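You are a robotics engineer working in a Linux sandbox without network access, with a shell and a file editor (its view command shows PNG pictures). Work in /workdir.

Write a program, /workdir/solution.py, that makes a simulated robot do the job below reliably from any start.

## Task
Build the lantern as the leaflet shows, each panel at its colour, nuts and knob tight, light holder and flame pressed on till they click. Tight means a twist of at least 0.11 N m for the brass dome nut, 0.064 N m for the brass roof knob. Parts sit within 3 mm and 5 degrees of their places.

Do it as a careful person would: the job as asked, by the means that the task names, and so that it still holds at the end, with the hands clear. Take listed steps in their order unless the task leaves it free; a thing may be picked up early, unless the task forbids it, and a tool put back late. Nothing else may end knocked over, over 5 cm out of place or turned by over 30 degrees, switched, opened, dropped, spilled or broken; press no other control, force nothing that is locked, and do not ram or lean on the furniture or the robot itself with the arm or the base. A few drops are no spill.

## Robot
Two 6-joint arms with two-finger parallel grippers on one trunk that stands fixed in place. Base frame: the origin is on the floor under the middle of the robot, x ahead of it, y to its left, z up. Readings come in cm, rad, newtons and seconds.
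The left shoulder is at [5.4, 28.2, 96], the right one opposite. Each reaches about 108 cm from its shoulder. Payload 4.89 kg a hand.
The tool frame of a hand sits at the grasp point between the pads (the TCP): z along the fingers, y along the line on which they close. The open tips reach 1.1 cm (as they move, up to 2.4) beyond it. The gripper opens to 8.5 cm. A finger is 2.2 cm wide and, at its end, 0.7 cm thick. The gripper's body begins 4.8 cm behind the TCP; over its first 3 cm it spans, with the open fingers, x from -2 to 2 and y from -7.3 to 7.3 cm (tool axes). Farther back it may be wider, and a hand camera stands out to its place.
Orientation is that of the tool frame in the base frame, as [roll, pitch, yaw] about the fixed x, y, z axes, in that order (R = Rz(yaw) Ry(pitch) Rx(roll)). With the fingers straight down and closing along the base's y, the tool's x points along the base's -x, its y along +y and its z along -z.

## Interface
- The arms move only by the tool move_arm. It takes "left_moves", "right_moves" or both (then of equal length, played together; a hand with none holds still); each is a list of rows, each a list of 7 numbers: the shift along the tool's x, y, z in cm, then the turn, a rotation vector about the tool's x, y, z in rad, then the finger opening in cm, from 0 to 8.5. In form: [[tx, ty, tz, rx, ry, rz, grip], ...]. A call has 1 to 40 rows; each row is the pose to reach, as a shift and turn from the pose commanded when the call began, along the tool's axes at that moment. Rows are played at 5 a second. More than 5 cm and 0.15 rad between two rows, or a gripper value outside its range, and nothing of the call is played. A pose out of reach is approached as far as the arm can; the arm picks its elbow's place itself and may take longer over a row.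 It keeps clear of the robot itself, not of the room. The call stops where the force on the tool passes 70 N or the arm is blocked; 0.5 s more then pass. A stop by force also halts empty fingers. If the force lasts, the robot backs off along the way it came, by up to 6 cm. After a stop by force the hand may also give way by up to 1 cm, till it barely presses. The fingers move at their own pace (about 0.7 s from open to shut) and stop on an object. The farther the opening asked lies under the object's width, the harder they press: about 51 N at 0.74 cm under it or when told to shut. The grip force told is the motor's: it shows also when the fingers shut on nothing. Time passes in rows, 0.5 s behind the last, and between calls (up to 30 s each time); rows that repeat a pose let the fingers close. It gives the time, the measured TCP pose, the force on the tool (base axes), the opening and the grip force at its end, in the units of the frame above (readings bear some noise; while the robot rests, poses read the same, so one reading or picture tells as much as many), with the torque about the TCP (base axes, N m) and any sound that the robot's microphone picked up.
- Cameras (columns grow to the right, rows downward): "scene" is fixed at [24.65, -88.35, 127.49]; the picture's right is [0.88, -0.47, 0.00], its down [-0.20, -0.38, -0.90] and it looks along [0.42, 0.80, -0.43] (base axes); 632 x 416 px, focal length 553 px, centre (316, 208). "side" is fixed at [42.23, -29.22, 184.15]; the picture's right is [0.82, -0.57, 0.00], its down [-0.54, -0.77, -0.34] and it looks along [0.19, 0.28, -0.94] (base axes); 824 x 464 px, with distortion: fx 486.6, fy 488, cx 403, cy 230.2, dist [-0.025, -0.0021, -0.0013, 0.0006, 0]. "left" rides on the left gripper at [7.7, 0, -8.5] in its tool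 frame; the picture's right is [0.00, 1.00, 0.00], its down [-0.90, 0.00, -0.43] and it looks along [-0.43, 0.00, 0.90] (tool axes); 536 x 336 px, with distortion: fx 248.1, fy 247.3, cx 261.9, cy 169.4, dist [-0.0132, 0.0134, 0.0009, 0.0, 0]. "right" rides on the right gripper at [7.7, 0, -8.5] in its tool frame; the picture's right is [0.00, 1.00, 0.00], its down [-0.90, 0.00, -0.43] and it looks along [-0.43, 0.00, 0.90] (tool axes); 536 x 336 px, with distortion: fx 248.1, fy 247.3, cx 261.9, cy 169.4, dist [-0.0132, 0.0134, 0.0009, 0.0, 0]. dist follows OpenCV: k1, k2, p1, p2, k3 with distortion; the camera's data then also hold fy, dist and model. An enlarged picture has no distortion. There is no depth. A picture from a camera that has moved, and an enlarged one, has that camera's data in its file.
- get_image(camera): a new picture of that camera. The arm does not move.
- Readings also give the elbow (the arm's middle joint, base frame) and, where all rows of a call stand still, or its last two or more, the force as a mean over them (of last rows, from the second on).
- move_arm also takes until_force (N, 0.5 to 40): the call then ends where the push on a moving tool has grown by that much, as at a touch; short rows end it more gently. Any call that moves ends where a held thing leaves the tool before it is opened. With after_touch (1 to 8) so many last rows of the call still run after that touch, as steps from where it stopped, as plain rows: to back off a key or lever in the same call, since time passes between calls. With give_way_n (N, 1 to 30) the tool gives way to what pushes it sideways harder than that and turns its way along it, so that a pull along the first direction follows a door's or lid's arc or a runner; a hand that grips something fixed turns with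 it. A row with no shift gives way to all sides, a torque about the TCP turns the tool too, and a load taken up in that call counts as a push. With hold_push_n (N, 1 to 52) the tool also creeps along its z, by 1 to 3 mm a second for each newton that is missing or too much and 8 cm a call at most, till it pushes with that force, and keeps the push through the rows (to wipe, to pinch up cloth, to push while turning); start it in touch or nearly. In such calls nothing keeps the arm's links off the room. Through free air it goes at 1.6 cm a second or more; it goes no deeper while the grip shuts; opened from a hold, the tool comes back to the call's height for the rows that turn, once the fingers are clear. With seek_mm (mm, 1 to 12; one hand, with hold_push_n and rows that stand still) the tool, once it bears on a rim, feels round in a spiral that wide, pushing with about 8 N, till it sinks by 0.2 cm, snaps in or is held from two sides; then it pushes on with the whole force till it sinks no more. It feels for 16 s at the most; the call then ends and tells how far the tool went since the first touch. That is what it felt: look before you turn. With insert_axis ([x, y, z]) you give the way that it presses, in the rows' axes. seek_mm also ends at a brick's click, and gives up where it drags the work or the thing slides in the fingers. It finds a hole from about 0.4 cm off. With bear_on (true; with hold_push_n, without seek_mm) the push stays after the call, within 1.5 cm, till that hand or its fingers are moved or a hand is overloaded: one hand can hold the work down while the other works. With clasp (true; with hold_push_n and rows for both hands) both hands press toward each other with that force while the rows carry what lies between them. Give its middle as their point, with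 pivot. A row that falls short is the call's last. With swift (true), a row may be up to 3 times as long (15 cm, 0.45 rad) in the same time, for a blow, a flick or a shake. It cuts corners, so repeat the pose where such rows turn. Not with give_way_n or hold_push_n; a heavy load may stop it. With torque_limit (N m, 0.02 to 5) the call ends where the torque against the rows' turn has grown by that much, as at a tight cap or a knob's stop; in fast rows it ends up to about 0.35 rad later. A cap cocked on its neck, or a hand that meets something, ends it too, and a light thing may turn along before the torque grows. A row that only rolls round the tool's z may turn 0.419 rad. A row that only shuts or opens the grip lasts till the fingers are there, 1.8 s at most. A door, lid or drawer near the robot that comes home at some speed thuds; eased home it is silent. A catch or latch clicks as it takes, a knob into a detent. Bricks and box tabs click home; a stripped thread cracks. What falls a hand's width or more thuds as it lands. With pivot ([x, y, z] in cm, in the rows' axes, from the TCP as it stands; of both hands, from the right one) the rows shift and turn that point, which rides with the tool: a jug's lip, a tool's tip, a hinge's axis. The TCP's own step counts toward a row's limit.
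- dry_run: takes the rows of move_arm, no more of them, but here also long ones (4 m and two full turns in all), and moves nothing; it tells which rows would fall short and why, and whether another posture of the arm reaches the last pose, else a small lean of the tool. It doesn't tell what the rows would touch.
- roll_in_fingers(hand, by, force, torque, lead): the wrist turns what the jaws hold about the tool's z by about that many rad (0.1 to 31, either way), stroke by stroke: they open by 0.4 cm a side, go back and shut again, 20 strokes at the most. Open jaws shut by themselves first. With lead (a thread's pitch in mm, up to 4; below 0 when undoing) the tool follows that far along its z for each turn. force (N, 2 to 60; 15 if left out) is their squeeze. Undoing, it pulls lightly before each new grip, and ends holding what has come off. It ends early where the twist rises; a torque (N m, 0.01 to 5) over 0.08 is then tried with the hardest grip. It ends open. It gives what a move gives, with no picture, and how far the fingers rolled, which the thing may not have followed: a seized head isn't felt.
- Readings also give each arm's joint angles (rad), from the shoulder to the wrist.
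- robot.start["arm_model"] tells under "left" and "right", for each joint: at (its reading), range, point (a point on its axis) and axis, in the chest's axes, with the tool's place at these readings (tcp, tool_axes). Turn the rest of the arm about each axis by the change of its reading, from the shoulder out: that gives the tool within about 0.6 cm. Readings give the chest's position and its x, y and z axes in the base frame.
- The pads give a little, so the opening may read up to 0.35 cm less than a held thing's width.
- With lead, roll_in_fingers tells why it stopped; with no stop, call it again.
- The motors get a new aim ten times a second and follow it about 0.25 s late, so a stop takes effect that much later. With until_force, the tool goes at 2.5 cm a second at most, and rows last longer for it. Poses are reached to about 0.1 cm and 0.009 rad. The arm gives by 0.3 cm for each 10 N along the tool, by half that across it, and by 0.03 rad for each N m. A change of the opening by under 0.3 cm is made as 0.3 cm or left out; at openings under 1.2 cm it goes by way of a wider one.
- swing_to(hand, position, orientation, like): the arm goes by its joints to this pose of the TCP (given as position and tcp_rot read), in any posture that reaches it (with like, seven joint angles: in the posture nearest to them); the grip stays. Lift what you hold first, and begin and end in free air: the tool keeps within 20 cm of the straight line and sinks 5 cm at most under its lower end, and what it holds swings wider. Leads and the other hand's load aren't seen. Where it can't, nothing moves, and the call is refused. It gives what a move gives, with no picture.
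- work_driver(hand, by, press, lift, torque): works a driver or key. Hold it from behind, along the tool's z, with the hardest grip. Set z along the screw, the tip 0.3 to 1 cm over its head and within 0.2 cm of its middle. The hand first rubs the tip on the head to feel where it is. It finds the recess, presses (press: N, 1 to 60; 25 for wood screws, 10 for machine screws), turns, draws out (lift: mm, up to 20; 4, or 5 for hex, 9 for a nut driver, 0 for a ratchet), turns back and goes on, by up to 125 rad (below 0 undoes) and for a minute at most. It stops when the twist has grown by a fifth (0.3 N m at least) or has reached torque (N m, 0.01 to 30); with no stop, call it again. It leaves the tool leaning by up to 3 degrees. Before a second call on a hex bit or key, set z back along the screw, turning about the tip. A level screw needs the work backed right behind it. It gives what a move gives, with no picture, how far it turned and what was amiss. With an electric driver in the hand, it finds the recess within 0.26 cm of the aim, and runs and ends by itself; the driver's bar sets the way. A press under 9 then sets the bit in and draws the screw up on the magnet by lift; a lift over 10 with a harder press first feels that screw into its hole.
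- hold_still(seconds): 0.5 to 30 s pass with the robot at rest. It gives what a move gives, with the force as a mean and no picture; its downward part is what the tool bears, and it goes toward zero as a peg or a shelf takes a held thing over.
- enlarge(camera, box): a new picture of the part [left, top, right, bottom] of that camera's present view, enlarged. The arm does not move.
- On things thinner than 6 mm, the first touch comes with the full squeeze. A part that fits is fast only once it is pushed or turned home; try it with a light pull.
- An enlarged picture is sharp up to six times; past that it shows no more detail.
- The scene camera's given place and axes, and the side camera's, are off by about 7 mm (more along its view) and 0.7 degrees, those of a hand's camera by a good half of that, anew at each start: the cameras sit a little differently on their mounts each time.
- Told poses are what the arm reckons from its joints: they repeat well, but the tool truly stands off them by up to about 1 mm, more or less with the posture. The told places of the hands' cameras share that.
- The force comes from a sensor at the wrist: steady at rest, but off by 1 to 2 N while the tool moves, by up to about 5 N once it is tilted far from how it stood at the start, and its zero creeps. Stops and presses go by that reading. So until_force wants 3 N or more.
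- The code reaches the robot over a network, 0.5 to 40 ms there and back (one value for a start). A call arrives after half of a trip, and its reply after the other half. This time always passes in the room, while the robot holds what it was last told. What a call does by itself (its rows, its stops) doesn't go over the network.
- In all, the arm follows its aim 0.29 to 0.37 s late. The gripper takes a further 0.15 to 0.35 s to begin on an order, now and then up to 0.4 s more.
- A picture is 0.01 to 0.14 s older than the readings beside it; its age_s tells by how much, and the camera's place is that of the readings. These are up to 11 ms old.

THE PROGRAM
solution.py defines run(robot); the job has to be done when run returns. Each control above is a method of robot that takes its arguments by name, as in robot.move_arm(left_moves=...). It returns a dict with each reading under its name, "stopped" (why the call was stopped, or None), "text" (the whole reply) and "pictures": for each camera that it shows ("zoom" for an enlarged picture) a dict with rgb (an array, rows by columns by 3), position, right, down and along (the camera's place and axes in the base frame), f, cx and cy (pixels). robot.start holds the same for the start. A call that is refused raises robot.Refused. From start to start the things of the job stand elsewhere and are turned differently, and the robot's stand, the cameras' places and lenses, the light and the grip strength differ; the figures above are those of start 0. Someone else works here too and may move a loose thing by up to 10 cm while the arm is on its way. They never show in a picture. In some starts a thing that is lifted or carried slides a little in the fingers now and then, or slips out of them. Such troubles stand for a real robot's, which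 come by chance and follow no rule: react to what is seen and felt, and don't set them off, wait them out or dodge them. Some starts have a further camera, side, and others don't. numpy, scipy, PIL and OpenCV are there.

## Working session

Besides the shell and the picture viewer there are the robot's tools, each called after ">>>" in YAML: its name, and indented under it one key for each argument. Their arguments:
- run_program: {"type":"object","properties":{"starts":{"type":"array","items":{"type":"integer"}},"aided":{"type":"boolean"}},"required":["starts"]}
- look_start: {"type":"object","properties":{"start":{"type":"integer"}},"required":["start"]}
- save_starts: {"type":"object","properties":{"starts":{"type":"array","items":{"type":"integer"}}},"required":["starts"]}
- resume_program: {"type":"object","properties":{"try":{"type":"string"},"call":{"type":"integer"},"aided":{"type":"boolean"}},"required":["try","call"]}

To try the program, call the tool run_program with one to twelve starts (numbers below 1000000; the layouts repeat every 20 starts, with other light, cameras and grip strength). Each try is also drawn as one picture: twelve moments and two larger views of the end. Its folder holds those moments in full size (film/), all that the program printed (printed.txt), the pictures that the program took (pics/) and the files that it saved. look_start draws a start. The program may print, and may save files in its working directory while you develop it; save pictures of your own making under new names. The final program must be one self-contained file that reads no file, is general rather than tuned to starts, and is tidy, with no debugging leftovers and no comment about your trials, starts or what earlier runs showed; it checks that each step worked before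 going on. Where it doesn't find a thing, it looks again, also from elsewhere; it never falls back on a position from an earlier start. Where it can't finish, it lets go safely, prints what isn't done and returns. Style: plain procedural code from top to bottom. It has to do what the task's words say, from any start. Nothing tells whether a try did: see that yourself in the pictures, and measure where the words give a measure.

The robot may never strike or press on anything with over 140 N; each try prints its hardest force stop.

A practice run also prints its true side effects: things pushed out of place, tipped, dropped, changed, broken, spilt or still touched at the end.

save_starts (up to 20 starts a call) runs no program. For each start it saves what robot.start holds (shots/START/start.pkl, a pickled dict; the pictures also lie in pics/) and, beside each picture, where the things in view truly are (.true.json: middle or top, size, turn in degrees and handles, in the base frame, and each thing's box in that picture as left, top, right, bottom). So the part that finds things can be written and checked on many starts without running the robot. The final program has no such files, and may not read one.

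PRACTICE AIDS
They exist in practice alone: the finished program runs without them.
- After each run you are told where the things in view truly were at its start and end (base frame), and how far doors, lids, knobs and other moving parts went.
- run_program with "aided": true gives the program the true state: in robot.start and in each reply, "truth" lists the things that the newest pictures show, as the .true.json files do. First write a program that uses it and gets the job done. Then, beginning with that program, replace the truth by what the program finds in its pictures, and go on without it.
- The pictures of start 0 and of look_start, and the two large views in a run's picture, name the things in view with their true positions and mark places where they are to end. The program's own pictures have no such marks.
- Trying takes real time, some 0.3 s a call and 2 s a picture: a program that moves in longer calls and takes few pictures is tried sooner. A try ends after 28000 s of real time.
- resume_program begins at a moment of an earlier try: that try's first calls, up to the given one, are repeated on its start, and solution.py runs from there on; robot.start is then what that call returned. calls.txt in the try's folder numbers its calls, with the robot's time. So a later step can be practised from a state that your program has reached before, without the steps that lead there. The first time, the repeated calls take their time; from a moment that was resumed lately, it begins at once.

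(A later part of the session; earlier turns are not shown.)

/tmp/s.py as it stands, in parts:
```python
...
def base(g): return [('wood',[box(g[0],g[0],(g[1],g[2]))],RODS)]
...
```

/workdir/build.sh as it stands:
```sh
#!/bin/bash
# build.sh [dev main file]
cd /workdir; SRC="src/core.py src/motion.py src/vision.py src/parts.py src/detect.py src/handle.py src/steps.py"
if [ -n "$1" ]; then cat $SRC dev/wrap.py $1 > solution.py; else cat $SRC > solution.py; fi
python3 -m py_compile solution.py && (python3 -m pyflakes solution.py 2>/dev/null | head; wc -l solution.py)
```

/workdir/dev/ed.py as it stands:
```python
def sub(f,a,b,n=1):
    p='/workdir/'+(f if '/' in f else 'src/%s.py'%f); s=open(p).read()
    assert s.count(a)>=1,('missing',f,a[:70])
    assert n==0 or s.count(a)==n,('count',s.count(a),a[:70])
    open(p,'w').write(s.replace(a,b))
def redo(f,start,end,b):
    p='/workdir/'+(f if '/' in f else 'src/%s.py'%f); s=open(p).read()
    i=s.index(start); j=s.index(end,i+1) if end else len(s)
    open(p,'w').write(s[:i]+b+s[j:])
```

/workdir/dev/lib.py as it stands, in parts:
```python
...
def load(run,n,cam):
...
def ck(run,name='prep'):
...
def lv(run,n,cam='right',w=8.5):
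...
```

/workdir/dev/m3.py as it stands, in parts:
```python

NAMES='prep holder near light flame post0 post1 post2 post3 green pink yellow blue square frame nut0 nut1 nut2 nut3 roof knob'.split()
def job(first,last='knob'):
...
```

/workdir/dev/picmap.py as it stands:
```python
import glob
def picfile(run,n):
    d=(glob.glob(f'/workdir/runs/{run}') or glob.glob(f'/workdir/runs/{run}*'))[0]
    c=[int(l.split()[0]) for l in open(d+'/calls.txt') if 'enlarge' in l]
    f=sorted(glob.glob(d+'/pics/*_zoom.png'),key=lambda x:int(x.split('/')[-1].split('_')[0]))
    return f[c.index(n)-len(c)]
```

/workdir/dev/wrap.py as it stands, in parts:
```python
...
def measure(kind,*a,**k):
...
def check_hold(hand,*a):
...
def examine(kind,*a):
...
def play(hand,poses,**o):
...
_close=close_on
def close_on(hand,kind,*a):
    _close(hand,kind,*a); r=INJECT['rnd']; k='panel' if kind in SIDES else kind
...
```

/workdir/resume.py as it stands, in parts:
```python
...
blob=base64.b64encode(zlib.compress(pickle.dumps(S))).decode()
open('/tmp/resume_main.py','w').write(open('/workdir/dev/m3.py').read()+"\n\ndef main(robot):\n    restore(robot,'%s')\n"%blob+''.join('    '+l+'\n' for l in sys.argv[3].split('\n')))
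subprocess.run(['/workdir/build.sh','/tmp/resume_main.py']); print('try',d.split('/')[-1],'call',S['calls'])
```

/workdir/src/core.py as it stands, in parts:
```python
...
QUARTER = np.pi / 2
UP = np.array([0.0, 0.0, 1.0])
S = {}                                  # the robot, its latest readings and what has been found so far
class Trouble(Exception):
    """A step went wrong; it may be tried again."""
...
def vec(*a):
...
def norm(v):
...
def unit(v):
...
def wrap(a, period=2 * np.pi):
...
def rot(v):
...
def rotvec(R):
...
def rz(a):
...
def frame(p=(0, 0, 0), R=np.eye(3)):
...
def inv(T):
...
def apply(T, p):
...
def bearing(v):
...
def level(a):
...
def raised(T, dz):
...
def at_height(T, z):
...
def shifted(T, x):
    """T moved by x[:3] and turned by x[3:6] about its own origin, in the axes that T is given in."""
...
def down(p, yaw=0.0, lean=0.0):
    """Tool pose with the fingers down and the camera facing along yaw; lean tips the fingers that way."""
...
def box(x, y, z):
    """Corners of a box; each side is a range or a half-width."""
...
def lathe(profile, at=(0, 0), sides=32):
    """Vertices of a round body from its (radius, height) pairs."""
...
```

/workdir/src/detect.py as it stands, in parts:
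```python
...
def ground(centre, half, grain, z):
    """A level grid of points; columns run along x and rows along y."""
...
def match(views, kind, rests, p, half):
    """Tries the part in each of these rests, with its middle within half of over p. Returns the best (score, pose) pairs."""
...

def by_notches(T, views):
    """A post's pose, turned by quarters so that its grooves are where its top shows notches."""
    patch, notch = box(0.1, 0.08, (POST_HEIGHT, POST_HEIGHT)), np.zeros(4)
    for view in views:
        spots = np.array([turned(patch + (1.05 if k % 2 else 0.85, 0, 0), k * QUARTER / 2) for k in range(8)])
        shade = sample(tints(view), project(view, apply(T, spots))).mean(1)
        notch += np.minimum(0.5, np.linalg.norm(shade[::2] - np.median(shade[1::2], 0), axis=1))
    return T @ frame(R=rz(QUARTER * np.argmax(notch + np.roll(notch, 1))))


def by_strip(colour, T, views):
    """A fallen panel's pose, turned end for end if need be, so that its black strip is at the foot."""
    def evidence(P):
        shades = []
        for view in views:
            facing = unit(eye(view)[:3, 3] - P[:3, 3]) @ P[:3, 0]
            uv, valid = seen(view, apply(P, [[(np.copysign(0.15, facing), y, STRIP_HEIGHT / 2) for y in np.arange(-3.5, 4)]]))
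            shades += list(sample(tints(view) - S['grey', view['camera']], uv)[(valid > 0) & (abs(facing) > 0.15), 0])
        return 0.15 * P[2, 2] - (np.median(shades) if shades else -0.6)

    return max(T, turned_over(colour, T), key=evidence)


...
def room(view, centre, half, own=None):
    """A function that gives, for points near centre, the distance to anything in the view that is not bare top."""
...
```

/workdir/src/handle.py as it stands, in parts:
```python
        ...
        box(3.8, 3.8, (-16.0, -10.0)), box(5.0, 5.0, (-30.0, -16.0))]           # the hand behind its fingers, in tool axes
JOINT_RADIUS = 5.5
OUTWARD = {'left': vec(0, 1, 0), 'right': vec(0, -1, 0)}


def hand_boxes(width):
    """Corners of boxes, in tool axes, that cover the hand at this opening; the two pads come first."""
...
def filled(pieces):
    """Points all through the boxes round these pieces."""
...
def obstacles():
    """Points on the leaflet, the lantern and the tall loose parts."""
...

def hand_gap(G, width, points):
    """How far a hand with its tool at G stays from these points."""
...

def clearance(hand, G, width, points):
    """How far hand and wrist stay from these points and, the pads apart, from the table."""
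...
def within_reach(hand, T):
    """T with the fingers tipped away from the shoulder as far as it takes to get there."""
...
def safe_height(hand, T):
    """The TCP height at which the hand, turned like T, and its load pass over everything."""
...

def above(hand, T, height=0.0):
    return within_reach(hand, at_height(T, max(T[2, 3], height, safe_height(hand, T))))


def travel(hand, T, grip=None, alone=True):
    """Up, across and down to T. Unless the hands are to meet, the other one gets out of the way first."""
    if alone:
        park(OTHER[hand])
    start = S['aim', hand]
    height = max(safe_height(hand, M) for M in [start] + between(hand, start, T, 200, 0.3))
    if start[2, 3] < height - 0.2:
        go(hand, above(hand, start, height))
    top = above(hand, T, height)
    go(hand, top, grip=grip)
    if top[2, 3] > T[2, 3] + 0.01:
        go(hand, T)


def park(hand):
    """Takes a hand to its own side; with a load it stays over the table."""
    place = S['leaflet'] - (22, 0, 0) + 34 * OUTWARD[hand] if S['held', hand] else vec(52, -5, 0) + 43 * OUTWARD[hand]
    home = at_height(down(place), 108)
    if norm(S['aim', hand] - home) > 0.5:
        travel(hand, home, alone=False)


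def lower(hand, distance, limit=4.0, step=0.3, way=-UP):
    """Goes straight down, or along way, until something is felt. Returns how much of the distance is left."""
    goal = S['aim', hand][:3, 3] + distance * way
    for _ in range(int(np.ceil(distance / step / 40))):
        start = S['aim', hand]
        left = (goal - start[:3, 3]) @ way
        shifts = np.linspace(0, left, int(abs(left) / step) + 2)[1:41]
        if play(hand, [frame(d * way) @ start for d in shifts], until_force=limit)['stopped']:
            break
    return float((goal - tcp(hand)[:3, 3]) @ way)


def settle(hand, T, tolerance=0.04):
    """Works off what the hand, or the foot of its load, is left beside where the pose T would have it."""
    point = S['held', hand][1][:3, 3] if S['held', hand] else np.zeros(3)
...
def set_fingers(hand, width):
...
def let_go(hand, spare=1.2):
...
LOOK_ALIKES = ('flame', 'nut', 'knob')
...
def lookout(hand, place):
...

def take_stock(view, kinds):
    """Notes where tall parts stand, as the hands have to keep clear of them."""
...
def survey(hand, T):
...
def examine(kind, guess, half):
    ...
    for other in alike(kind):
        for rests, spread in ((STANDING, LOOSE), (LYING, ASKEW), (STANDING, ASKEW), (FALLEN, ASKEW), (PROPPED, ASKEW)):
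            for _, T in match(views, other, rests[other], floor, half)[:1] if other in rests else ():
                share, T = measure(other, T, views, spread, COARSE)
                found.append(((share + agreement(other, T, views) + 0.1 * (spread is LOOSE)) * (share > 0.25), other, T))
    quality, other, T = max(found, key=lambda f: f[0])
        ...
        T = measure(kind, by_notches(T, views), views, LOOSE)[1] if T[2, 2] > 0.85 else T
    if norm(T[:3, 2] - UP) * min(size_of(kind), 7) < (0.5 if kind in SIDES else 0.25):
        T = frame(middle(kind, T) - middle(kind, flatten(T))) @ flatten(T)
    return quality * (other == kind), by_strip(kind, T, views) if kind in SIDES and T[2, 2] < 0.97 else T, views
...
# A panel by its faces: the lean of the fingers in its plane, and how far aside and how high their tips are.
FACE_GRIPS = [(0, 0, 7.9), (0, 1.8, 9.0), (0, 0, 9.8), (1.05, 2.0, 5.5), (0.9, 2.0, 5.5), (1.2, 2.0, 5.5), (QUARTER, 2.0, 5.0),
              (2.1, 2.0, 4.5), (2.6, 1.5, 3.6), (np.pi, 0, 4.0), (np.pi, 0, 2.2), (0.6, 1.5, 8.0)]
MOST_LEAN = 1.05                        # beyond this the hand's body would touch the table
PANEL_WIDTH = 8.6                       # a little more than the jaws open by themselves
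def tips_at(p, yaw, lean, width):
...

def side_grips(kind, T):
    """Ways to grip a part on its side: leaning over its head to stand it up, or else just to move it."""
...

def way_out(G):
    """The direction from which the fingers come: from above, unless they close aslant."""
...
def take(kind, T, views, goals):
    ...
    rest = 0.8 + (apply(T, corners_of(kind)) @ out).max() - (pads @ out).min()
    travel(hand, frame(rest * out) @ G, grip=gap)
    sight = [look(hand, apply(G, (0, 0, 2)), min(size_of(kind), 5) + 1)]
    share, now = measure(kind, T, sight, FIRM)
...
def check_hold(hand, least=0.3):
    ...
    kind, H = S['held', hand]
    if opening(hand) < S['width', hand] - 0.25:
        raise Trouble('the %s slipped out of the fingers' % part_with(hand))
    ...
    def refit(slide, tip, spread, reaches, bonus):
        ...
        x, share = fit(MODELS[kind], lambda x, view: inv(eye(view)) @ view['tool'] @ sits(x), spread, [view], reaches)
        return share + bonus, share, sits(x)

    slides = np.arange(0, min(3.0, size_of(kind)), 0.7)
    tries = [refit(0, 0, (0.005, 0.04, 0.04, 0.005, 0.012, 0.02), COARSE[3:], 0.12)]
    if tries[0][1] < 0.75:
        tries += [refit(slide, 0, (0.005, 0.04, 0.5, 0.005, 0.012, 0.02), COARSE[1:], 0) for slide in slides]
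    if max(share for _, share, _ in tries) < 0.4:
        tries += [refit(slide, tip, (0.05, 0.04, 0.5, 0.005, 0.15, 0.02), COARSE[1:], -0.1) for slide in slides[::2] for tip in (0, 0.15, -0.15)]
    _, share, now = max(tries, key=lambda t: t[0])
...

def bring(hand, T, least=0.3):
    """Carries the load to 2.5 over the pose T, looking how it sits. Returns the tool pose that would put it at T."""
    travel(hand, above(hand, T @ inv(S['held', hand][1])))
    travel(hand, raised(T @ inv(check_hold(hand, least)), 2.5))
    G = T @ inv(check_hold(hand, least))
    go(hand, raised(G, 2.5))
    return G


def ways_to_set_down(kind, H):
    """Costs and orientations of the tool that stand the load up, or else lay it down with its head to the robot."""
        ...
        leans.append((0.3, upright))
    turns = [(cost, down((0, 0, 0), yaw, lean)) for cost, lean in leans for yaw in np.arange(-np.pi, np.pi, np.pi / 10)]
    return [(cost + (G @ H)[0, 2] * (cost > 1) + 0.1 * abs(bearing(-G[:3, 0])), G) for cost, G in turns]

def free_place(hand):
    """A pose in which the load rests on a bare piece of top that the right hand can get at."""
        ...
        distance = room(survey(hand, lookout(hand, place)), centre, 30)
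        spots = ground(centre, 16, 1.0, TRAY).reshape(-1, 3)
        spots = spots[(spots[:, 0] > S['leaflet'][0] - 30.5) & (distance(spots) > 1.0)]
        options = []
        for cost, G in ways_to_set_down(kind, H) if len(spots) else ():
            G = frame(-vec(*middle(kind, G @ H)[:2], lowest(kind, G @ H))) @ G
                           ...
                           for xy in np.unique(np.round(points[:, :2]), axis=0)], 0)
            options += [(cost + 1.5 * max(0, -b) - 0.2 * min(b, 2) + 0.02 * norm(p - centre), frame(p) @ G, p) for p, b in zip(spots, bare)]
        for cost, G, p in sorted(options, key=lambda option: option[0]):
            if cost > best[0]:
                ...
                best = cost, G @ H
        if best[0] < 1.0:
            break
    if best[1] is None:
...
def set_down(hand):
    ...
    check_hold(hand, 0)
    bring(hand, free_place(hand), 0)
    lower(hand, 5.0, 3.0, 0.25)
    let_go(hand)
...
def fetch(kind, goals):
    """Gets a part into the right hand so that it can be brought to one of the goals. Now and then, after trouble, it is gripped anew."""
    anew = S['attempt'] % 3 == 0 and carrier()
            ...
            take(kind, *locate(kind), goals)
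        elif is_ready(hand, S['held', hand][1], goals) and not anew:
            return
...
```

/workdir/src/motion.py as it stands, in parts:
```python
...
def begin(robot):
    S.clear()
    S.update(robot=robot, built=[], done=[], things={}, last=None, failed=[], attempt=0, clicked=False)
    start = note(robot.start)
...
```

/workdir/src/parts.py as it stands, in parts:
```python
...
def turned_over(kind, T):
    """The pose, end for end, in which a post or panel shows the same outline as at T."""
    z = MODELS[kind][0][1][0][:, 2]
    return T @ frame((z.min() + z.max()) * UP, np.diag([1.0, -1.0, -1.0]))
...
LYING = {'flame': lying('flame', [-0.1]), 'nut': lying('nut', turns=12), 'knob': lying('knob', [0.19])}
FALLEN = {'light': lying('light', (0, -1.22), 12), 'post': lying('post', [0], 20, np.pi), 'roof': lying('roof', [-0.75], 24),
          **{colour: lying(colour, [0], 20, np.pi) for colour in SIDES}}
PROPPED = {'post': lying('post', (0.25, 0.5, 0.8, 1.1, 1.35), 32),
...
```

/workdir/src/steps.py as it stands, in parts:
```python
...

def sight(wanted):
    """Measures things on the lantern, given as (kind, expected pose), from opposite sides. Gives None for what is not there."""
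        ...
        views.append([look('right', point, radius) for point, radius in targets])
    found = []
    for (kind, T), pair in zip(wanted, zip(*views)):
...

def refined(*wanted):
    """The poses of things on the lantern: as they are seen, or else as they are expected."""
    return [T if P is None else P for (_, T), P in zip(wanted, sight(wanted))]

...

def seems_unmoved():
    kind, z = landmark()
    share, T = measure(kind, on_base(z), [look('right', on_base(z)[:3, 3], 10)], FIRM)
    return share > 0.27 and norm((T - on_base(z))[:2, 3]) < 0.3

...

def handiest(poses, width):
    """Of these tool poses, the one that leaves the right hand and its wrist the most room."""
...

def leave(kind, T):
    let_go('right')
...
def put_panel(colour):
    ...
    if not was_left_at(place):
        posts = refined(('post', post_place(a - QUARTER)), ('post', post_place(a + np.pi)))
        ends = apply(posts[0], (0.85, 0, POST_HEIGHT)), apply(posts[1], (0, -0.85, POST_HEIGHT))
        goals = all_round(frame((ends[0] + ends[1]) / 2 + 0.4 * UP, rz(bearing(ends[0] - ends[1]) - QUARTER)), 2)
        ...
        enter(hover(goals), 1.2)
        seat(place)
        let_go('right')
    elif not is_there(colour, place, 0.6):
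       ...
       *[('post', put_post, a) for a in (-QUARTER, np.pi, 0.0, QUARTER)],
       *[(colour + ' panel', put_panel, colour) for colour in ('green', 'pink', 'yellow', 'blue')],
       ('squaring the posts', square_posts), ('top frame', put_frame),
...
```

View /workdir/shots/0/pics/000_scene.png

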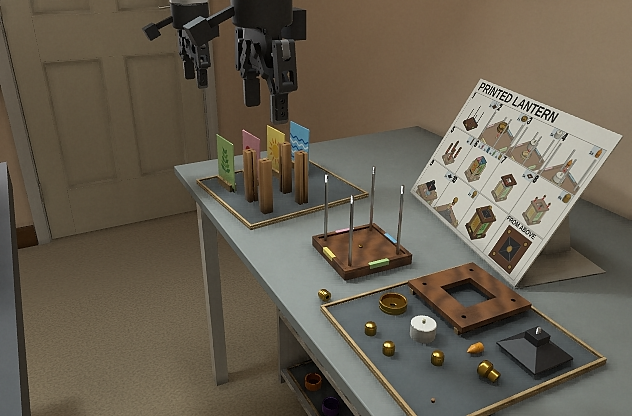

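```bash
cd /workdir && cat > /tmp/e1.py <<'E'
exec(open('/workdir/dev/ed.py').read())
# ---- parts / detect
sub('parts',"""    \"\"\"The pose, end for end, in which a post or panel shows the same outline as at T.\"\"\"
    z = MODELS[kind][0][1][0][:, 2]""","""    \"\"\"The pose, end for end, in which the part shows about the same outline as at T.\"\"\"
    z = np.concatenate(MODELS[kind][0][1])[:, 2]""")
sub('parts',"'roof': lying('roof', [-0.75], 24),\n","'roof': lying('roof', [-0.75], 24),\n          'knob': lying('knob', [-QUARTER], 1),")
sub('parts',"          'knob': lying('knob', [-QUARTER], 1),          **{colour","          'knob': lying('knob', [-QUARTER], 1), **{colour")
redo('detect','def by_notches','def by_strip','''def by_notches(T, views):
    """A post's pose, turned by quarters so that its grooves are where its top shows notches."""
    patch, notches, weights = box(0.1, 0.08, (POST_HEIGHT, POST_HEIGHT)), [], []
    spots = np.array([turned(patch + (1.05 if k % 2 else 0.85, 0, 0), k * QUARTER / 2) for k in range(8)])
    for view in views:
        shade = sample(tints(view), project(view, apply(T, spots))).mean(1)
        notches.append(np.minimum(0.5, np.linalg.norm(shade[::2] - np.median(shade[1::2], 0), axis=1)))
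        behind = bearing(-apply(inv(T), eye(view)[:3, 3]))      # a rod may hide the side that is turned away
        weights.append(0.02 + (np.abs(wrap(np.arange(4) * QUARTER - behind)) > 0.55))
    notch = np.average(notches, 0, weights)
    return T @ frame(R=rz(QUARTER * np.argmax(notch + np.roll(notch, 1))))


def shows_bore(T, views):
    """Whether what seems a standing nut has its bore upward, which is a deeper gold than the face round it."""
    def gold(view, radii):
        return np.median(sample(channel(view, 'brass'), project(view, apply(T, lathe([(r, 1.8) for r in radii], sides=12))[None])))

    return np.mean([gold(view, (0.08, 0.2)) - gold(view, (0.45, 0.6)) for view in views]) > 0.12


''')
# ---- handle
redo('handle','def hand_gap','def clearance','''def box_gap(boxes, points):
    gaps = np.maximum(0, np.maximum(boxes.min(1)[:, None] - points, points - boxes.max(1)[:, None]))
    return float(np.sqrt((gaps ** 2).sum(2).min()))


def hand_gap(G, width, points):
    """How far a hand with its tool at G stays from these points."""
    return box_gap(hand_boxes(width), apply(inv(G), points))


''')
redo('handle','def above','def lower','''def above(hand, T, height=0.0):
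    """A pose over T in which the hand and its load clear everything."""
    M = T
    for _ in range(2):
        height = max(T[2, 3], height, safe_height(hand, M))
        M = within_reach(hand, at_height(T, height))
    return M


def keep_low(hand, T):
    """Takes a load toward T close over the table, where it has not far to fall, while the way is clear. True if it gets there."""
    (kind, H), start, tall, base = S['held', hand], S['aim', hand], obstacles(), S['base'][:3, 3]
    if lowest(kind, start @ H) > TRAY + LOW + 1.5:
        return False
    direct = norm((T[:3, 3] - base)[:2]) > 9 and lowest(kind, T @ H) < TRAY + LOW + 1.5
    stop = T[:3, 3] if direct else base + (2, np.copysign(17, start[1, 3] - base[1]), 0)
    legs = [raised(G, TRAY + LOW - lowest(kind, G @ H)) for G in (start, frame(stop, start[:3, :3]), frame(stop, T[:3, :3]))]
    way = []
    for A, B in zip([legs[0]] + legs, legs):
        poses = between(hand, A, B, 1.5, 0.14)
        clear = [reachable(hand, G) and lowest(kind, G @ H) > TRAY + LOW - 2 and clearance(hand, G, opening(hand), tall) > 1.5
                 and box_gap(corners_of(kind)[None], apply(inv(G @ H), tall)) > 2.0 for G in poses]
        way += poses[:(clear + [False]).index(False)][-1:]
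        if not all(clear):
            direct = False
            break
    if way:
        go(hand, *way)
    return direct


def travel(hand, T, grip=None, alone=True):
    """Up, across and down to T. Unless the hands are to meet, the other one gets out of the way first."""
    if alone:
        park(OTHER[hand])
    if not (S['held', hand] and keep_low(hand, T)):
        start = S['aim', hand]
        height = max(safe_height(hand, M) for M in [start] + between(hand, start, T, 200, 0.3))
        if start[2, 3] < height - 0.2:
            go(hand, above(hand, start, height))
        go(hand, above(hand, T, height), grip=grip)
    if norm(S['aim', hand] - T) > 0.01:
        go(hand, T)


def park(hand):
    """Takes a hand to its own side; with a load it stays over the table."""
    place = S['leaflet'] - (14, 0, 0) + 34 * OUTWARD[hand] if S['held', hand] else vec(50, 0, 0) + 49 * OUTWARD[hand]
    home = within_reach(hand, at_height(down(place), 108))
    if norm(S['aim', hand] - home) > 0.5:
        travel(hand, home, alone=False)


''')
sub('handle',"JOINT_RADIUS = 5.5\n","JOINT_RADIUS = 5.5\nLOW = 5.0                               # a load this high over the trays clears all but the tall parts\n")
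sub('handle',"""        for rests, spread in ((STANDING, LOOSE), (LYING, ASKEW), (STANDING, ASKEW), (FALLEN, ASKEW), (PROPPED, ASKEW)):
""","""        ways = [(FALLEN, LOOSE)] if kind in LOOK_ALIKES else [(STANDING, ASKEW), (FALLEN, ASKEW), (PROPPED, ASKEW)]
        for rests, spread in [(STANDING, LOOSE), (LYING, ASKEW)] + ways:
""")
sub('handle',"0.1 * (spread is LOOSE))","0.1 * (rests is STANDING and spread is LOOSE))")
sub('handle',"""    if norm(T[:3, 2] - UP) * min(size_of(kind), 7) < (0.5 if kind in SIDES else 0.25):
""","""    if kind == 'nut' and T[2, 2] > 0.9 and shows_bore(T, views):
        T = measure(kind, turned_over(kind, T), views, LOOSE)[1]
    if norm(T[:3, 2] - UP) * min(size_of(kind), 7) < (0.5 if kind in SIDES or kind in LOOK_ALIKES else 0.25):
""")
sub('handle',"""FACE_GRIPS = [(0, 0, 7.9), (0, 1.8, 9.0), (0, 0, 9.8), (1.05, 2.0, 5.5), (0.9, 2.0, 5.5), (1.2, 2.0, 5.5), (QUARTER, 2.0, 5.0),
              (2.1, 2.0, 4.5), (2.6, 1.5, 3.6), (np.pi, 0, 4.0), (np.pi, 0, 2.2), (0.6, 1.5, 8.0)]
""","""FACE_GRIPS = [(0, 0, 7.9), (0.3, -1.2, 8.0), (0.6, -2.3, 8.1), (0, 1.8, 9.0), (0, 0, 9.8), (1.05, 2.0, 5.5), (0.9, 2.0, 5.5), (1.2, 2.0, 5.5),
              (QUARTER, 2.0, 5.0), (2.1, 2.0, 4.5), (2.6, 1.5, 3.6), (np.pi, 0, 4.0), (np.pi, 0, 2.2), (0.6, 1.5, 8.0)]
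BESIDE_PANEL = np.concatenate([filled([box(1.1, (3.9, 6.1), (0, POST_HEIGHT)), box(0.3, (4.7, 5.3), (0, ROD_TOP - BASE_FLOOR))]) * (1, side, 1)
                               for side in (1, -1)])                    # its posts and their rods, in a panel's frame
""")
redo('handle','def side_grips','def way_out','''def side_grips(kind, T, yaw):
    """Ways to grip a part that has fallen with its foot toward yaw: leaning over its head to stand it up, or else just to move it."""
    (width, along, slack), tilt = SIDE_GRIPS[kind], np.arccos(np.clip(T[2, 2], -1, 1))
    P = frame(R=rz(yaw + np.pi) @ rot([0, tilt, 0]))
    P = frame(middle(kind, T) - middle(kind, P)) @ P
    best, p = np.clip(tilt - MOST_LEAN - slack, 0, 0.6), apply(P, along * UP)
    p[2] = max(lowest(kind, P) + 0.12, p[2] - 1.8)
    small = kind in LOOK_ALIKES and tilt < 2.8
    leans = [(lean, camera) for lean in {best, 0.0, 0.35, -0.35, 0.7, -0.6, 0.9, -0.9} for camera in (1, -1)]
    grips = [(2 * abs(skew) + 0.2 * abs(lean - best) + 1.2 * (tilt - lean > MOST_LEAN + slack + 0.01 or camera < 0 and kind != 'post'), P,
              tips_at(p + 1.1 * abs(np.sin(lean)) * UP, yaw + skew + np.pi * (camera < 0), camera * lean, width), width)
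             for lean, camera in leans for skew in (0, 0.15, -0.15) + (0.4, -0.4, 0.7, -0.7) * small]
    length, p = np.ptp(corners_of(kind)[:, 2]), vec(*middle(kind, P)[:2], p[2])
    return grips + [(2.2 + 0.3 * abs(lean), P, tips_at(p + 1.1 * abs(np.sin(lean)) * UP, yaw + camera * QUARTER, lean, length), length)
                    for lean, camera in leans if small]                 # by its ends


def ways_to_grip(kind, T):
    """The ways to close the fingers on a part at rest: (cost, the part's pose, the tool's pose, the width gripped)."""
    if kind in SIDES:
        by_faces = [(cost, T, T @ G, 0.3) for cost, G in face_grips()] if abs(T[2, 0]) < 0.92 else []
        return by_faces + [(cost + 2, T, G, PANEL_WIDTH) for cost, G in edge_grips(kind, T) if abs(T[2, 0]) > 0.85]
    if T[2, 2] < 0.85 and kind in SIDE_GRIPS:
        ends = [T, turned_over(kind, T)] if kind == 'post' and T[2, 2] < 0.15 else [T]
        return [grip for P in ends for turn in (np.arange(12) * np.pi / 6 if P[2, 2] < -0.97 else [0])
                for grip in side_grips(kind, P, bearing(-P[:3, 2]) + turn)]
    width, height = GRIPS[kind]
    if kind == 'frame':
        return [(0.0, T, T @ tips_at(5.1 * level(a) + height * UP, a + b, 0, width), width) for a in SIDES.values() for b in (QUARTER, -QUARTER)]
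    yaws = SIDES.values() if kind in ('post', 'roof') else np.arange(24) * np.pi / 12
    return [(abs(lean), T, T @ tips_at((height + 0.9 * abs(lean)) * UP, a, lean, width), width) for a in yaws for lean in (0, 0.4, -0.4, 0.75, -0.75)]


def is_ready(hand, kind, H, goals):
    """Whether a part that sits in this hand at H can be brought straight to one of the goals. The left hand sets only panels."""
    if kind in SIDES:
        suits = H[2, 2] < -0.8 and hand_gap(inv(H), 1.5, BESIDE_PANEL) > 0.1
    else:
        slid = kind in LOOK_ALIKES and apply(inv(H), tip_reach(1.5) * UP)[2] > GRIPS[kind][1] + 0.6
        suits = hand == 'right' and H[2, 2] < -0.95 and not slid
    return suits and any(reachable(hand, raised(T @ inv(H), 2.5)) for T in goals)


def detour(hand, kind, H, width, goals):
    """The cost of the handling that is still needed with a part that sits in this hand at H."""
    if is_ready(hand, kind, H, goals):
        return 0.1 * min(abs(posture(hand, T @ inv(H))[2]) for T in goals)
    if kind in SIDES:
        giving = apply(inv(H), filled(hand_boxes(width)))
        return 1.5 if hand == 'left' and all(hand_gap(G, 2.4, giving) > 0.3 for _, G in face_grips()[:2]) else 3.5
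    return 1.5 + 0.3 * (hand == 'left')


''')
redo('handle','def close_on','def take','''def squeezes(hand):
    return S['now'][hand + '_gripper_force'] > 2.0


def close_on(hand, kind, T, G, width):
    """Shuts the fingers on the part at T. The hand is near G, and the pads draw the part in line with them."""
    set_fingers(hand, width - 0.14 if kind == 'light' else 8.2 if width == PANEL_WIDTH else 0.0)      # the tea light's shell is thin
    if abs(opening(hand) - width) > 0.27 or not squeezes(hand):
        raise Trouble('the fingers did not close on the %s' % kind)
    miss, H, tips = inv(tcp(hand)) @ G, inv(G) @ T, frame(tip_reach(width) * UP)
    if abs(H[1, 2]) < 0.9:
        H = tips @ frame(R=rot(np.arcsin(H[1, 2]) * unit(np.cross((0, 1, 0), H[:3, 2])))) @ inv(tips) @ H
    S['held', hand] = kind, frame(miss[:3, 3] * (1, 0, 1), rot(rotvec(miss[:3, :3]) * (0, 1, 0))) @ H
    S['width', hand] = opening(hand)


def straddle(hand, kind, T):
    """Rubs the lower fingertip along the top against a flat panel, which spreads the jaws, and lays the other one down beyond it.

    Returns the poses of the panel and the tool.
    """
    start = S['aim', hand]
    side = np.sign(start[2, 1])
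    across, tilt = level(bearing(side * start[:3, 1])), np.arcsin(abs(start[2, 1]))
    tip = frame(apply(start, (0, -4.25 * side, tip_reach(8.5))))
    near, far = sorted((apply(T, (0, y, PANEL_HEIGHT / 2)) - tip[:3, 3] for y in (PANEL_WIDTH / 2, -PANEL_WIDTH / 2)), key=across.dot)
    way, turn = 1.0 + max(0.0, near[2]) * np.tan(tilt), tilt - np.arcsin(np.clip(far[2] - 0.3, 0, 5) / 8.5)

    def slid(distance, turn):
        return frame(distance * across) @ shifted(tip, np.r_[0, 0, 0, turn * np.cross(UP, across)]) @ inv(tip) @ start

    go(hand, slid(way, 0), step=0.2)
    play(hand, [slid(way, 0)] * 8 + [slid(way + 1.3 * t, turn * np.clip(1.6 * t - 0.5, 0, 1)) for t in np.linspace(0, 1, 26)],
         hold_push_n=max(1.0, 6 + force(hand)[2]))
    G = tcp(hand)
    return frame(((apply(G, tip_reach(8.5) * UP) - middle(kind, T)) @ across) * across) @ T, G


''')
sub('handle',"""    travel(hand, frame(rest * out) @ G, grip=gap)
""","""    travel(hand, above(hand, frame(rest * out) @ G), grip=gap)
    S['around'] = [] if is_ready(hand, kind, inv(G) @ T, goals) or kind in SIDES else [(look(hand), middle(kind, T), (kind, T))]
    go(hand, frame(rest * out) @ G)
""")
sub('handle',"    if opening(hand) < S['width', hand] - 0.25:","    if opening(hand) < S['width', hand] - 0.25 or not squeezes(hand):")
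sub('handle',"return share + bonus, share, sits(x)","return share + bonus, share, sits(x * (1, 0, 1, 1, 1, 1))      # the pads keep it centred")
sub('handle',"(0.005, 0.04, 0.04, 0.005, 0.012, 0.02)","(0.005, 0.15, 0.04, 0.005, 0.012, 0.02)")
sub('handle',"(0.005, 0.04, 0.5, 0.005, 0.012, 0.02)","(0.005, 0.15, 0.5, 0.005, 0.012, 0.02)")
sub('handle',"(0.05, 0.04, 0.5, 0.005, 0.15, 0.02)","(0.05, 0.15, 0.5, 0.005, 0.15, 0.02)")
redo('handle','def bring','def ways_to_set_down','''def bring(hand, T, least=0.3):
    """Lowers the load to 2.5 over the pose T, looking how it sits. Returns the tool pose that would put it at T."""
    go(hand, raised(T @ inv(check_hold(hand, least)), 2.5))
    G = T @ inv(check_hold(hand, least))
    go(hand, raised(G, 2.5))
    return G


''')
sub('handle',"""    turns = [(cost, down((0, 0, 0), yaw, lean)) for cost, lean in leans for""","""    if abs(H[1, 2]) > 0.9:              # held by its ends
        leans = [(4.0, 0.0)]
    turns = [(cost, down((0, 0, 0), yaw, lean)) for cost, lean in leans for""")
redo('handle','def free_place','        spots = ground(centre, 16','''def open_spaces(hand):
    """Yields wide views, with a point to begin at and the part that is gone from them: first the one from over where the load lay."""
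    if S['around']:
        yield S['around'].pop()
    for place in SPACES[hand]:
        yield survey(hand, lookout(hand, place)), lookout(hand, place)[:3, 3], None


def free_place(hand):
    """A pose in which the load rests on a bare piece of top, back from the table's edge, that the right hand can get at."""
    (kind, H), tall, best = S['held', hand], obstacles(), (np.inf, None)
    ways = ways_to_set_down(kind, H)
    for view, point, gone in open_spaces(hand):
        centre = vec(*point[:2], TRAY)
        distance = room(view, centre, 30, gone)
''')
sub('handle',"for cost, G in ways_to_set_down(kind, H) if len(spots) else ():","for cost, G in ways if len(spots) else ():")
sub('handle',"""            options += [(cost + 1.5 * max(0, -b) - 0.2 * min(b, 2) + 0.02 * norm(p - centre), frame(p) @ G, p) for p, b in zip(spots, bare)]
""","""            costs = cost + 1.5 * np.maximum(0, -bare) - 0.2 * np.minimum(bare, 2) + 0.02 * np.linalg.norm(spots - centre, axis=1) \\
                + 0.06 * np.maximum(0, S['leaflet'][0] - 23 - spots[:, 0])
            options += [(c, frame(p) @ G, p) for c, p in zip(costs, spots)]
""")
sub('handle',"        if best[0] < 1.0:\n","        if best[0] < 1.5 + min(cost for cost, _ in ways):\n")
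sub('handle',"""    bring(hand, free_place(hand), 0)
""","""    T = free_place(hand)
    travel(hand, raised(T @ inv(S['held', hand][1]), LOW))
    bring(hand, T, 0)
""")
sub('handle',"Gets a part into the right hand so that","Gets a part into a hand so that")
sub('handle',"is_ready(hand, S['held', hand][1], goals) and not anew","is_ready(hand, *S['held', hand], goals) and not anew")
sub('motion',"things={}, last=None,","things={}, around=[], last=None,")
# ---- steps
redo('steps','def sight','    found = []','''def sight(wanted, hand='right'):
    """Measures things on the lantern, given as (kind, expected pose), from opposite sides. Gives None for what is not there."""
    targets = [(apply(T, POST_HEIGHT * UP), 2.2) if kind == 'post' else (middle(kind, T), size_of(kind) + 0.8) for kind, T in wanted]
    over = np.mean([point for point, _ in targets], 0)
    ahead = bearing(over - S['shoulder', hand])
    views = []
    for yaw in sorted((ahead + 1.4, ahead - 1.7), key=lambda a: abs(wrap(a - bearing(-S['aim', hand][:3, 0])))):
        travel(hand, above(hand, raised(down(over, yaw), 6)), grip=None if S['held', hand] else 8.5)
        views.append([look(hand, point, radius) for point, radius in targets])
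''')
sub('steps',"def refined(*wanted):","def refined(*wanted, hand='right'):")
sub('steps',"zip(wanted, sight(wanted))","zip(wanted, sight(wanted, hand))")
sub('steps',"""def seems_unmoved():""","def seems_unmoved(hand):")
sub('steps',"[look('right', on_base(z)[:3, 3], 10)], FIRM)\n    return share > 0.27 and norm((T - on_base(z))[:2, 3]) < 0.3","[look(hand, on_base(z)[:3, 3], 10)], FIRM)\n    return share > 0.27 and norm((T - on_base(z))[:2, 3]) < 0.4")
redo('steps','def handiest','def leave','''def handiest(poses, width, hand='right'):
    """Of these tool poses, the one that leaves the hand and its wrist the most room."""
    tall = obstacles()
    poses = [G for G in poses if reachable(hand, G)]
    if not poses:
        raise Trouble('the hand cannot get to the place on the lantern')
    return min(poses, key=lambda G: abs(posture(hand, G)[2]) - 0.3 * posture(hand, G)[0] - 3 * min(clearance(hand, G, width, tall), 2.5))


def hover(goals):
    """Brings the load to whichever of these poses, just over its seat, suits the hand best. Returns the tool's pose."""
    hand = carrier()
    kind, H = S['held', hand][0], check_hold(hand)
    G = handiest([raised(T @ inv(H), 2.5) for T in goals], opening(hand) + 1.2, hand)
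    travel(hand, above(hand, G))
    if kind != 'frame' and not seems_unmoved(hand):
        if find_lantern() > 0.3:
            raise Trouble('the lantern has been moved')
        travel(hand, above(hand, G))
    G = bring(hand, raised(G, -2.5) @ H)
    if not is_ready(hand, *S['held', hand], goals):
        raise Trouble('the %s has slid in the fingers' % kind)
    short = lower(hand, 2.5)
    return raised(G, short + 0.4) if short > 0.2 else G


def enter(G, depth, push=3.0):
    """Lowers the load from G by depth. Where it lands on a rim, it pecks at places further and further round."""
    hand = carrier()
    kind, H = S['held', hand]
    spread, twist = (0.6 if kind in SIDES else 1, 1, 1), 0.015 * (kind in ('frame', 'roof', *SIDES))
    for k in range(25):
        there = G @ H @ frame(0.06 * k ** 0.5 * level(2.4 * k) * spread, rz(twist * wrap(k, 3))) @ inv(H)
        go(hand, at_height(S['aim', hand], G[2, 3]), there)
        settle(hand, there)
        if lower(hand, S['aim', hand][2, 3] - G[2, 3] + depth, push, 0.12) < 0.2:
            return
    raise Trouble('the %s does not go in' % kind)


def seat(T, inward=0.0):
    """Lowers the load until it rests, which should be at the height of T. If it stops short, it is wiggled."""
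    hand = carrier()
    kind, H = S['held', hand]

    def left():
        return (tcp(hand) @ H)[2, 3] - T[2, 3]

    if left() > 2.0:
        lower(hand, left() - 1.5, 8.0, 0.45)
    towards = inward * unit((S['base'][:3, 3] - tcp(hand)[:3, 3]) * (1, 1, 0) + 1e-9)
    for twist in (0.0, 0.04, -0.08, 0.04):
        play(hand, [shifted(S['aim', hand], np.r_[towards + 0.1 * UP, 0, 0, twist * (kind == 'post')])] * 2)
        lower(hand, left() + 0.6, 5.0, 0.15)
        if left() < 0.25:
            break
    if left() > 1.0 + 0.25 * np.ptp(corners_of(kind)[:, 2]):
        raise Trouble('the %s does not go down to its place' % kind)


''')
sub('steps',"""        posts = refined(('post', post_place(a - QUARTER)), ('post', post_place(a + np.pi)))
""","""        hand = carrier() or ('left' if posture('left', down(place[:3, 3] + 20 * UP))[0] > -8 else 'right')      # the one that is to set it
        posts = refined(('post', post_place(a - QUARTER)), ('post', post_place(a + np.pi)), hand=hand)
""")
sub('steps',"        seat(place)\n        let_go('right')","        seat(place)\n        let_go(carrier())")
sub('steps',"for colour in ('green', 'pink', 'yellow', 'blue')]","for colour in ('blue', 'yellow', 'pink', 'green')]")
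sub('dev/m3.py',"green pink yellow blue square","blue yellow pink green square")
E
python3 /tmp/e1.py && ./build.sh dev/m3.py && cat dev/t_nut2.py
```

```text
1967 solution.py
import os; os.environ['PARTS']='core motion vision parts detect handle steps'
exec(open('/workdir/dev/lib.py').read())
D=[d for d in pickle.load(open('/tmp/small.pkl','rb')) if d[3]>.9 and d[2]=='nut']
ims=[]
for run,n,kind,q,p,yaw,tilt,tr in D[::14][:10]:
    ck(run,'prep'); 
    try: v=lv(run,n)
    except Exception as e: print(e); continue
    c=project(v,vec(*p)+.9*UP); r=1.7*v['f']/norm(eye(v)[:3,3]-p)
    im=crop(v['rgb'],c,r,150); g=channel(v,'brass'); 
    r_,g_,b_=cv2.split(cv2.GaussianBlur(v['rgb'],(0,0),.8))
    g2=np.log((r_+g_)/2+4)-np.log(b_+4)
    f=lambda g,k:np.dstack([crop(np.clip(g*k+40,0,255).astype('f4'),c,r,150)]*3)
    ims.append(np.vstack([im*1.5,f(g,300),f(g2,120)]).clip(0,255).astype('u1'))
sheet(ims,cols=10)
```

```bash
cd /workdir && cat > dev/t_nut3.py <<'E'
import os; os.environ['PARTS']='core motion vision parts detect handle steps'
exec(open('/workdir/dev/lib.py').read())
import re
from multiprocessing import Pool
cv2.setNumThreads(1)
D=[d for d in pickle.load(open('/tmp/small.pkl','rb')) if d[3]>.75]
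def one(d):
    global look,travel,measure,agreement
    run,n,kind,q,p,yaw,tilt,tr=d
    ck(run,'prep')
    calls=[l for l in open(f'/workdir/runs/{run}/calls.txt').read().split('\n')]
    en=[i for i in range(n-8,n+1) if any(re.match(r'\s*%d\b.*enlarge'%i,l) for l in calls[max(0,i-3):i+3])]
    V=[lv(run,i) for i in en[-2:]]
    it=iter(V); look=lambda *a,**k:next(it); travel=lambda *a,**k:None
    R=rz(np.radians(yaw))@rot([0,np.radians(tilt),0])
    g=frame(vec(*p),R)
    if tilt<30: g=frame(vec(*p[:2],74.3))
    else:
        c=on_level(V[0],V[0]['rgb'].shape[1::-1]*vec(.5,.5),75.2); g=frame(vec(*c[:2],74.3))
    rec=[]; m0,a0=M0,A0
    def measure(k,T,*a): r=m0(k,T,*a); rec.append([k,r[0],np.degrees(np.arccos(np.clip(r[1][2,2],-1,1))),0]); return r
    def agreement(*a): r=a0(*a); rec[-1][3]=r; return r
    q2,T,_=examine(kind,g,2.2)
    bore=None
    if kind=='nut':
        U=T if T[2,2]>0 else turned_over(kind,T)
        def gold(view,radii): return np.median(sample(channel(view,'brass'),project(view,apply(U,lathe([(r,1.8) for r in radii],sides=12))[None])))
        if abs(T[2,2])>.9: bore=np.mean([gold(v,(.08,.2))-gold(v,(.45,.6)) for v in V])
    t=min(tr,key=lambda t:np.hypot(float(t[0])-middle(kind,T)[0],float(t[1])-middle(kind,T)[1])) if tr else None
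    own=[(round(r[1]+r[3],2),int(r[2])) for r in rec if r[0]==kind and r[3]]
    return (run[-2:],n,kind,round(q2,2),round(float(np.degrees(np.arccos(np.clip(T[2,2],-1,1))))),t and t[4],t and round(float(np.hypot(float(t[0])-middle(kind,T)[0],float(t[1])-middle(kind,T)[1])),2),bore and round(float(bore),2),own)
M0,A0=measure,agreement
with Pool(8) as P: R=P.map(one,D)
pickle.dump(R,open('/tmp/small_res.pkl','wb'))
bad=0
for r in R:
    tt=float(r[5] or 0) if r[5] is not None else -1
    if abs(r[4]-tt)>15 or r[3]<1.1 or (r[7] or 0)>.06 or (r[6] or 0)>.2: print(*r); bad+=1
print(len(R),bad); b=sorted(r[7] for r in R if r[7] is not None); print(b[:3],b[-12:])
m=sorted(round(r[8][0][0]+.1-r[8][1][0],2) for r in R if r[2]=='nut' and r[4]<15 and len(r[8])>1); print('stand margin',m[:10])
m=sorted(round(r[8][1][0]-.1-r[8][0][0],2) for r in R if r[2]=='nut' and 60<r[4]<120 and len(r[8])>1); print('lie margin',m[:10])
E
nproc; time python3 dev/t_nut3.py 2>&1 | tail -50
```

```text
2
25 1558 knob 1.71 83 0 30.96 None [(1.04, 0), (1.71, 83), (0.97, 179)]
25 1586 knob 1.67 0 0 41.81 None [(1.57, 0), (0.88, 87), (1.48, 178)]
26 160 flame 1.58 90 0 6.83 None [(0.86, 0), (1.58, 90)]
26 1685 nut 0.53 88 90 8.14 None [(0.53, 87)]
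26 1715 nut 1.45 173 180 0.17 0.32 [(1.35, 3), (1.09, 96)]
27 162 flame 1.46 95 0 21.43 None [(0.89, 0), (1.46, 95)]
27 193 flame 1.55 90 0 21.61 None [(0.96, 0), (1.55, 89)]
27 1051 nut 0.0 84 90 9.36 None []
27 1292 nut 0.73 89 90 7.89 None [(0.73, 88)]
27 1365 nut 0.0 81 90 8.59 None [(0.58, 90)]
27 1394 nut 1.31 176 180 0.09 0.25 [(1.21, 2), (1.19, 82)]
27 1444 nut 0.0 0 90 8.59 -0.01 []
27 1523 nut 0.74 91 90 8.32 None [(0.6, 0), (0.74, 91)]
27 1781 nut 0.56 87 90 9.3 None [(0.43, 0), (0.56, 86)]
27 2254 knob 1.5 85 90 38.8 None [(0.97, 0), (1.5, 84), (0.95, 179)]
27 2293 knob 1.46 98 90 50.51 None [(0.91, 0), (1.46, 97), (0.93, 179)]
28 156 flame 1.56 89 0 11.55 None [(0.84, 0), (1.56, 89)]
28 190 flame 1.6 93 0 16.22 None [(0.91, 0), (1.6, 93)]
28 228 flame 1.67 82 0 13.38 None [(0.8, 0), (1.67, 82)]
28 319 flame 1.59 88 0 14.5 None [(0.86, 2), (1.59, 88)]
28 339 flame 1.58 96 0 14.53 None [(0.9, 1), (1.58, 96)]
28 359 flame 1.56 88 0 14.51 None [(0.84, 1), (1.56, 88)]
28 379 flame 1.51 83 0 14.57 None [(0.89, 2), (1.51, 83)]
28 399 flame 1.48 93 0 14.55 None [(0.84, 1), (1.48, 93)]
28 419 flame 1.51 96 0 14.54 None [(0.84, 2), (1.51, 96)]
28 439 flame 1.6 88 0 14.49 None [(0.85, 1), (1.6, 88)]
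28 459 flame 1.58 83 0 14.57 None [(0.8, 1), (1.58, 82)]
28 479 flame 1.54 88 0 14.53 None [(0.87, 2), (1.54, 88)]
28 499 flame 1.55 90 0 14.52 None [(0.86, 1), (1.55, 89)]
28 1240 nut 0.0 0 90 8.74 -0.0 []
28 1472 knob 1.65 80 0 25.57 None [(1.02, 0), (1.65, 80), (0.9, 179)]
28 1501 knob 1.72 0 0 25.38 None [(1.62, 0), (0.87, 77), (1.42, 178)]
29 165 flame 1.45 89 0 28.41 None [(0.75, 0), (1.45, 88)]
29 190 flame 1.67 84 0 35.78 None [(0.92, 1), (1.67, 84)]
29 1869 knob 1.58 99 0 35.54 None [(0.97, 0), (1.58, 98), (0.98, 179)]
29 1898 knob 1.67 0 0 14.71 None [(1.57, 0), (0.91, 89), (1.46, 178)]
30 139 flame 1.68 88 0 6.3 None [(0.77, 0), (1.68, 88)]
30 1088 knob 1.6 78 0 24.64 None [(1.04, 0), (1.6, 77), (0.91, 179)]
30 1117 knob 1.7 0 0 23.9 None [(1.6, 0), (0.91, 65), (1.39, 178)]
31 147 flame 1.73 90 0 7.98 None [(0.87, 0), (1.73, 89)]
31 176 flame 1.73 91 0 8.39 None [(0.85, 0), (1.73, 90)]
31 204 flame 1.71 109 0 8.03 None [(0.86, 0), (1.71, 108)]
31 237 flame 1.58 97 0 20.73 None [(0.96, 1), (1.58, 96)]
31 1321 nut 0.78 90 90 0.13 None [(0.6, 0), (0.78, 90)]
31 1832 nut 0.75 73 90 0.15 None [(0.63, 0), (0.75, 72)]
31 1976 nut 0.79 73 90 0.14 None [(0.63, 0), (0.79, 72)]
207 76
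[-0.08, -0.08, -0.08] [0.27, 0.28, 0.28, 0.29, 0.29, 0.3, 0.3, 0.3, 0.3, 0.31, 0.31, 0.32]
stand margin [0.17, 0.17, 0.17, 0.18, 0.19, 0.2, 0.2, 0.21, 0.21, 0.21]
lie margin [0.02, 0.03, 0.04, 0.05, 0.06, 0.08, 0.08, 0.08, 0.09, 0.1]
real	0m43.784s
user	1m24.666s
sys	0m1.011s
```

```bash
cd /workdir && python3 - <<'E'
import pickle
R=pickle.load(open('/tmp/small_res.pkl','rb'))
print('nuts near truth')
for r in R:
    if r[2]=='nut' and r[6] is not None and r[6]<1:
        tt=float(r[5] or 0)
        if abs(r[4]-tt)>15 or r[3]<1.1 or (r[7] or 0)>.05: print(*r)
print('knob up',[ (r[8]) for r in R if r[2]=='knob' and r[4]<10][:14])
print('flame up',[ (r[3],r[8]) for r in R if r[2]=='flame' and (r[4]<30)][:14])
print('lying margins',[(r[0],r[1],r[8]) for r in R if r[2]=='nut' and 60<r[4]<120 and len(r[8])>1 and r[8][1][0]-r[8][0][0]<.22])
E
```

```text
nuts near truth
22 956 nut 1.43 172 180 0.23 0.29 [(1.33, 5), (1.11, 82)]
22 1038 nut 1.46 175 180 0.18 0.3 [(1.36, 2), (1.08, 85)]
22 1100 nut 1.43 173 180 0.24 0.28 [(1.33, 3), (1.11, 84)]
22 1185 nut 1.49 173 180 0.21 0.29 [(1.39, 3), (1.07, 86)]
22 1251 nut 1.45 172 180 0.24 0.3 [(1.35, 3), (1.12, 84)]
22 1363 nut 1.29 176 180 0.19 0.31 [(1.19, 1), (1.09, 81)]
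22 1413 nut 1.41 173 180 0.21 0.27 [(1.31, 2), (1.11, 83)]
22 1506 nut 1.43 176 180 0.17 0.28 [(1.33, 1), (1.09, 81)]
22 1560 nut 1.43 175 180 0.16 0.26 [(1.33, 1), (1.14, 82)]
22 1636 nut 1.45 174 180 0.21 0.31 [(1.35, 2), (1.13, 83)]
22 1692 nut 1.37 172 180 0.24 0.3 [(1.27, 5), (1.13, 81)]
22 1784 nut 1.36 175 180 0.21 0.26 [(1.26, 3), (1.12, 81)]
22 1864 nut 1.43 173 180 0.22 0.3 [(1.33, 3), (1.12, 81)]
26 1715 nut 1.45 173 180 0.17 0.32 [(1.35, 3), (1.09, 96)]
27 1394 nut 1.31 176 180 0.09 0.25 [(1.21, 2), (1.19, 82)]
31 1321 nut 0.78 90 90 0.13 None [(0.6, 0), (0.78, 90)]
31 1832 nut 0.75 73 90 0.15 None [(0.63, 0), (0.75, 72)]
31 1976 nut 0.79 73 90 0.14 None [(0.63, 0), (0.79, 72)]
knob up [[(1.38, 0), (0.94, 78), (1.2, 178)], [(1.62, 1), (1.58, 9), (1.43, 177)], [(1.54, 0), (0.98, 83), (1.44, 178)], [(1.64, 0), (0.87, 75), (1.44, 179)], [(1.57, 0), (0.88, 87), (1.48, 178)], [(1.62, 0), (0.87, 77), (1.42, 178)], [(1.57, 0), (0.91, 89), (1.46, 178)], [(1.6, 0), (0.91, 65), (1.39, 178)]]
flame up [(1.31, [(1.21, 0)]), (1.42, [(1.32, 0)]), (1.46, [(1.36, 0)]), (1.38, [(1.28, 0)]), (1.37, [(1.27, 1)]), (1.47, [(1.37, 1)]), (1.28, [(1.18, 1)]), (1.27, [(1.17, 0)]), (1.42, [(1.32, 0)]), (1.28, [(1.18, 1)]), (1.49, [(1.39, 0)]), (1.53, [(1.43, 1)])]
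lying margins [('26', 2002, [(1.29, 1), (1.49, 88)]), ('26', 2006, [(1.24, 0), (1.42, 90)]), ('27', 1154, [(1.23, 0), (1.38, 79)]), ('27', 1523, [(0.6, 0), (0.74, 91)]), ('27', 1543, [(1.2, 1), (1.38, 85)]), ('27', 1781, [(0.43, 0), (0.56, 86)]), ('27', 2080, [(1.25, 2), (1.44, 88)]), ('31', 1321, [(0.6, 0), (0.78, 90)]), ('31', 1832, [(0.63, 0), (0.75, 72)]), ('31', 1976, [(0.63, 0), (0.79, 72)])]
```

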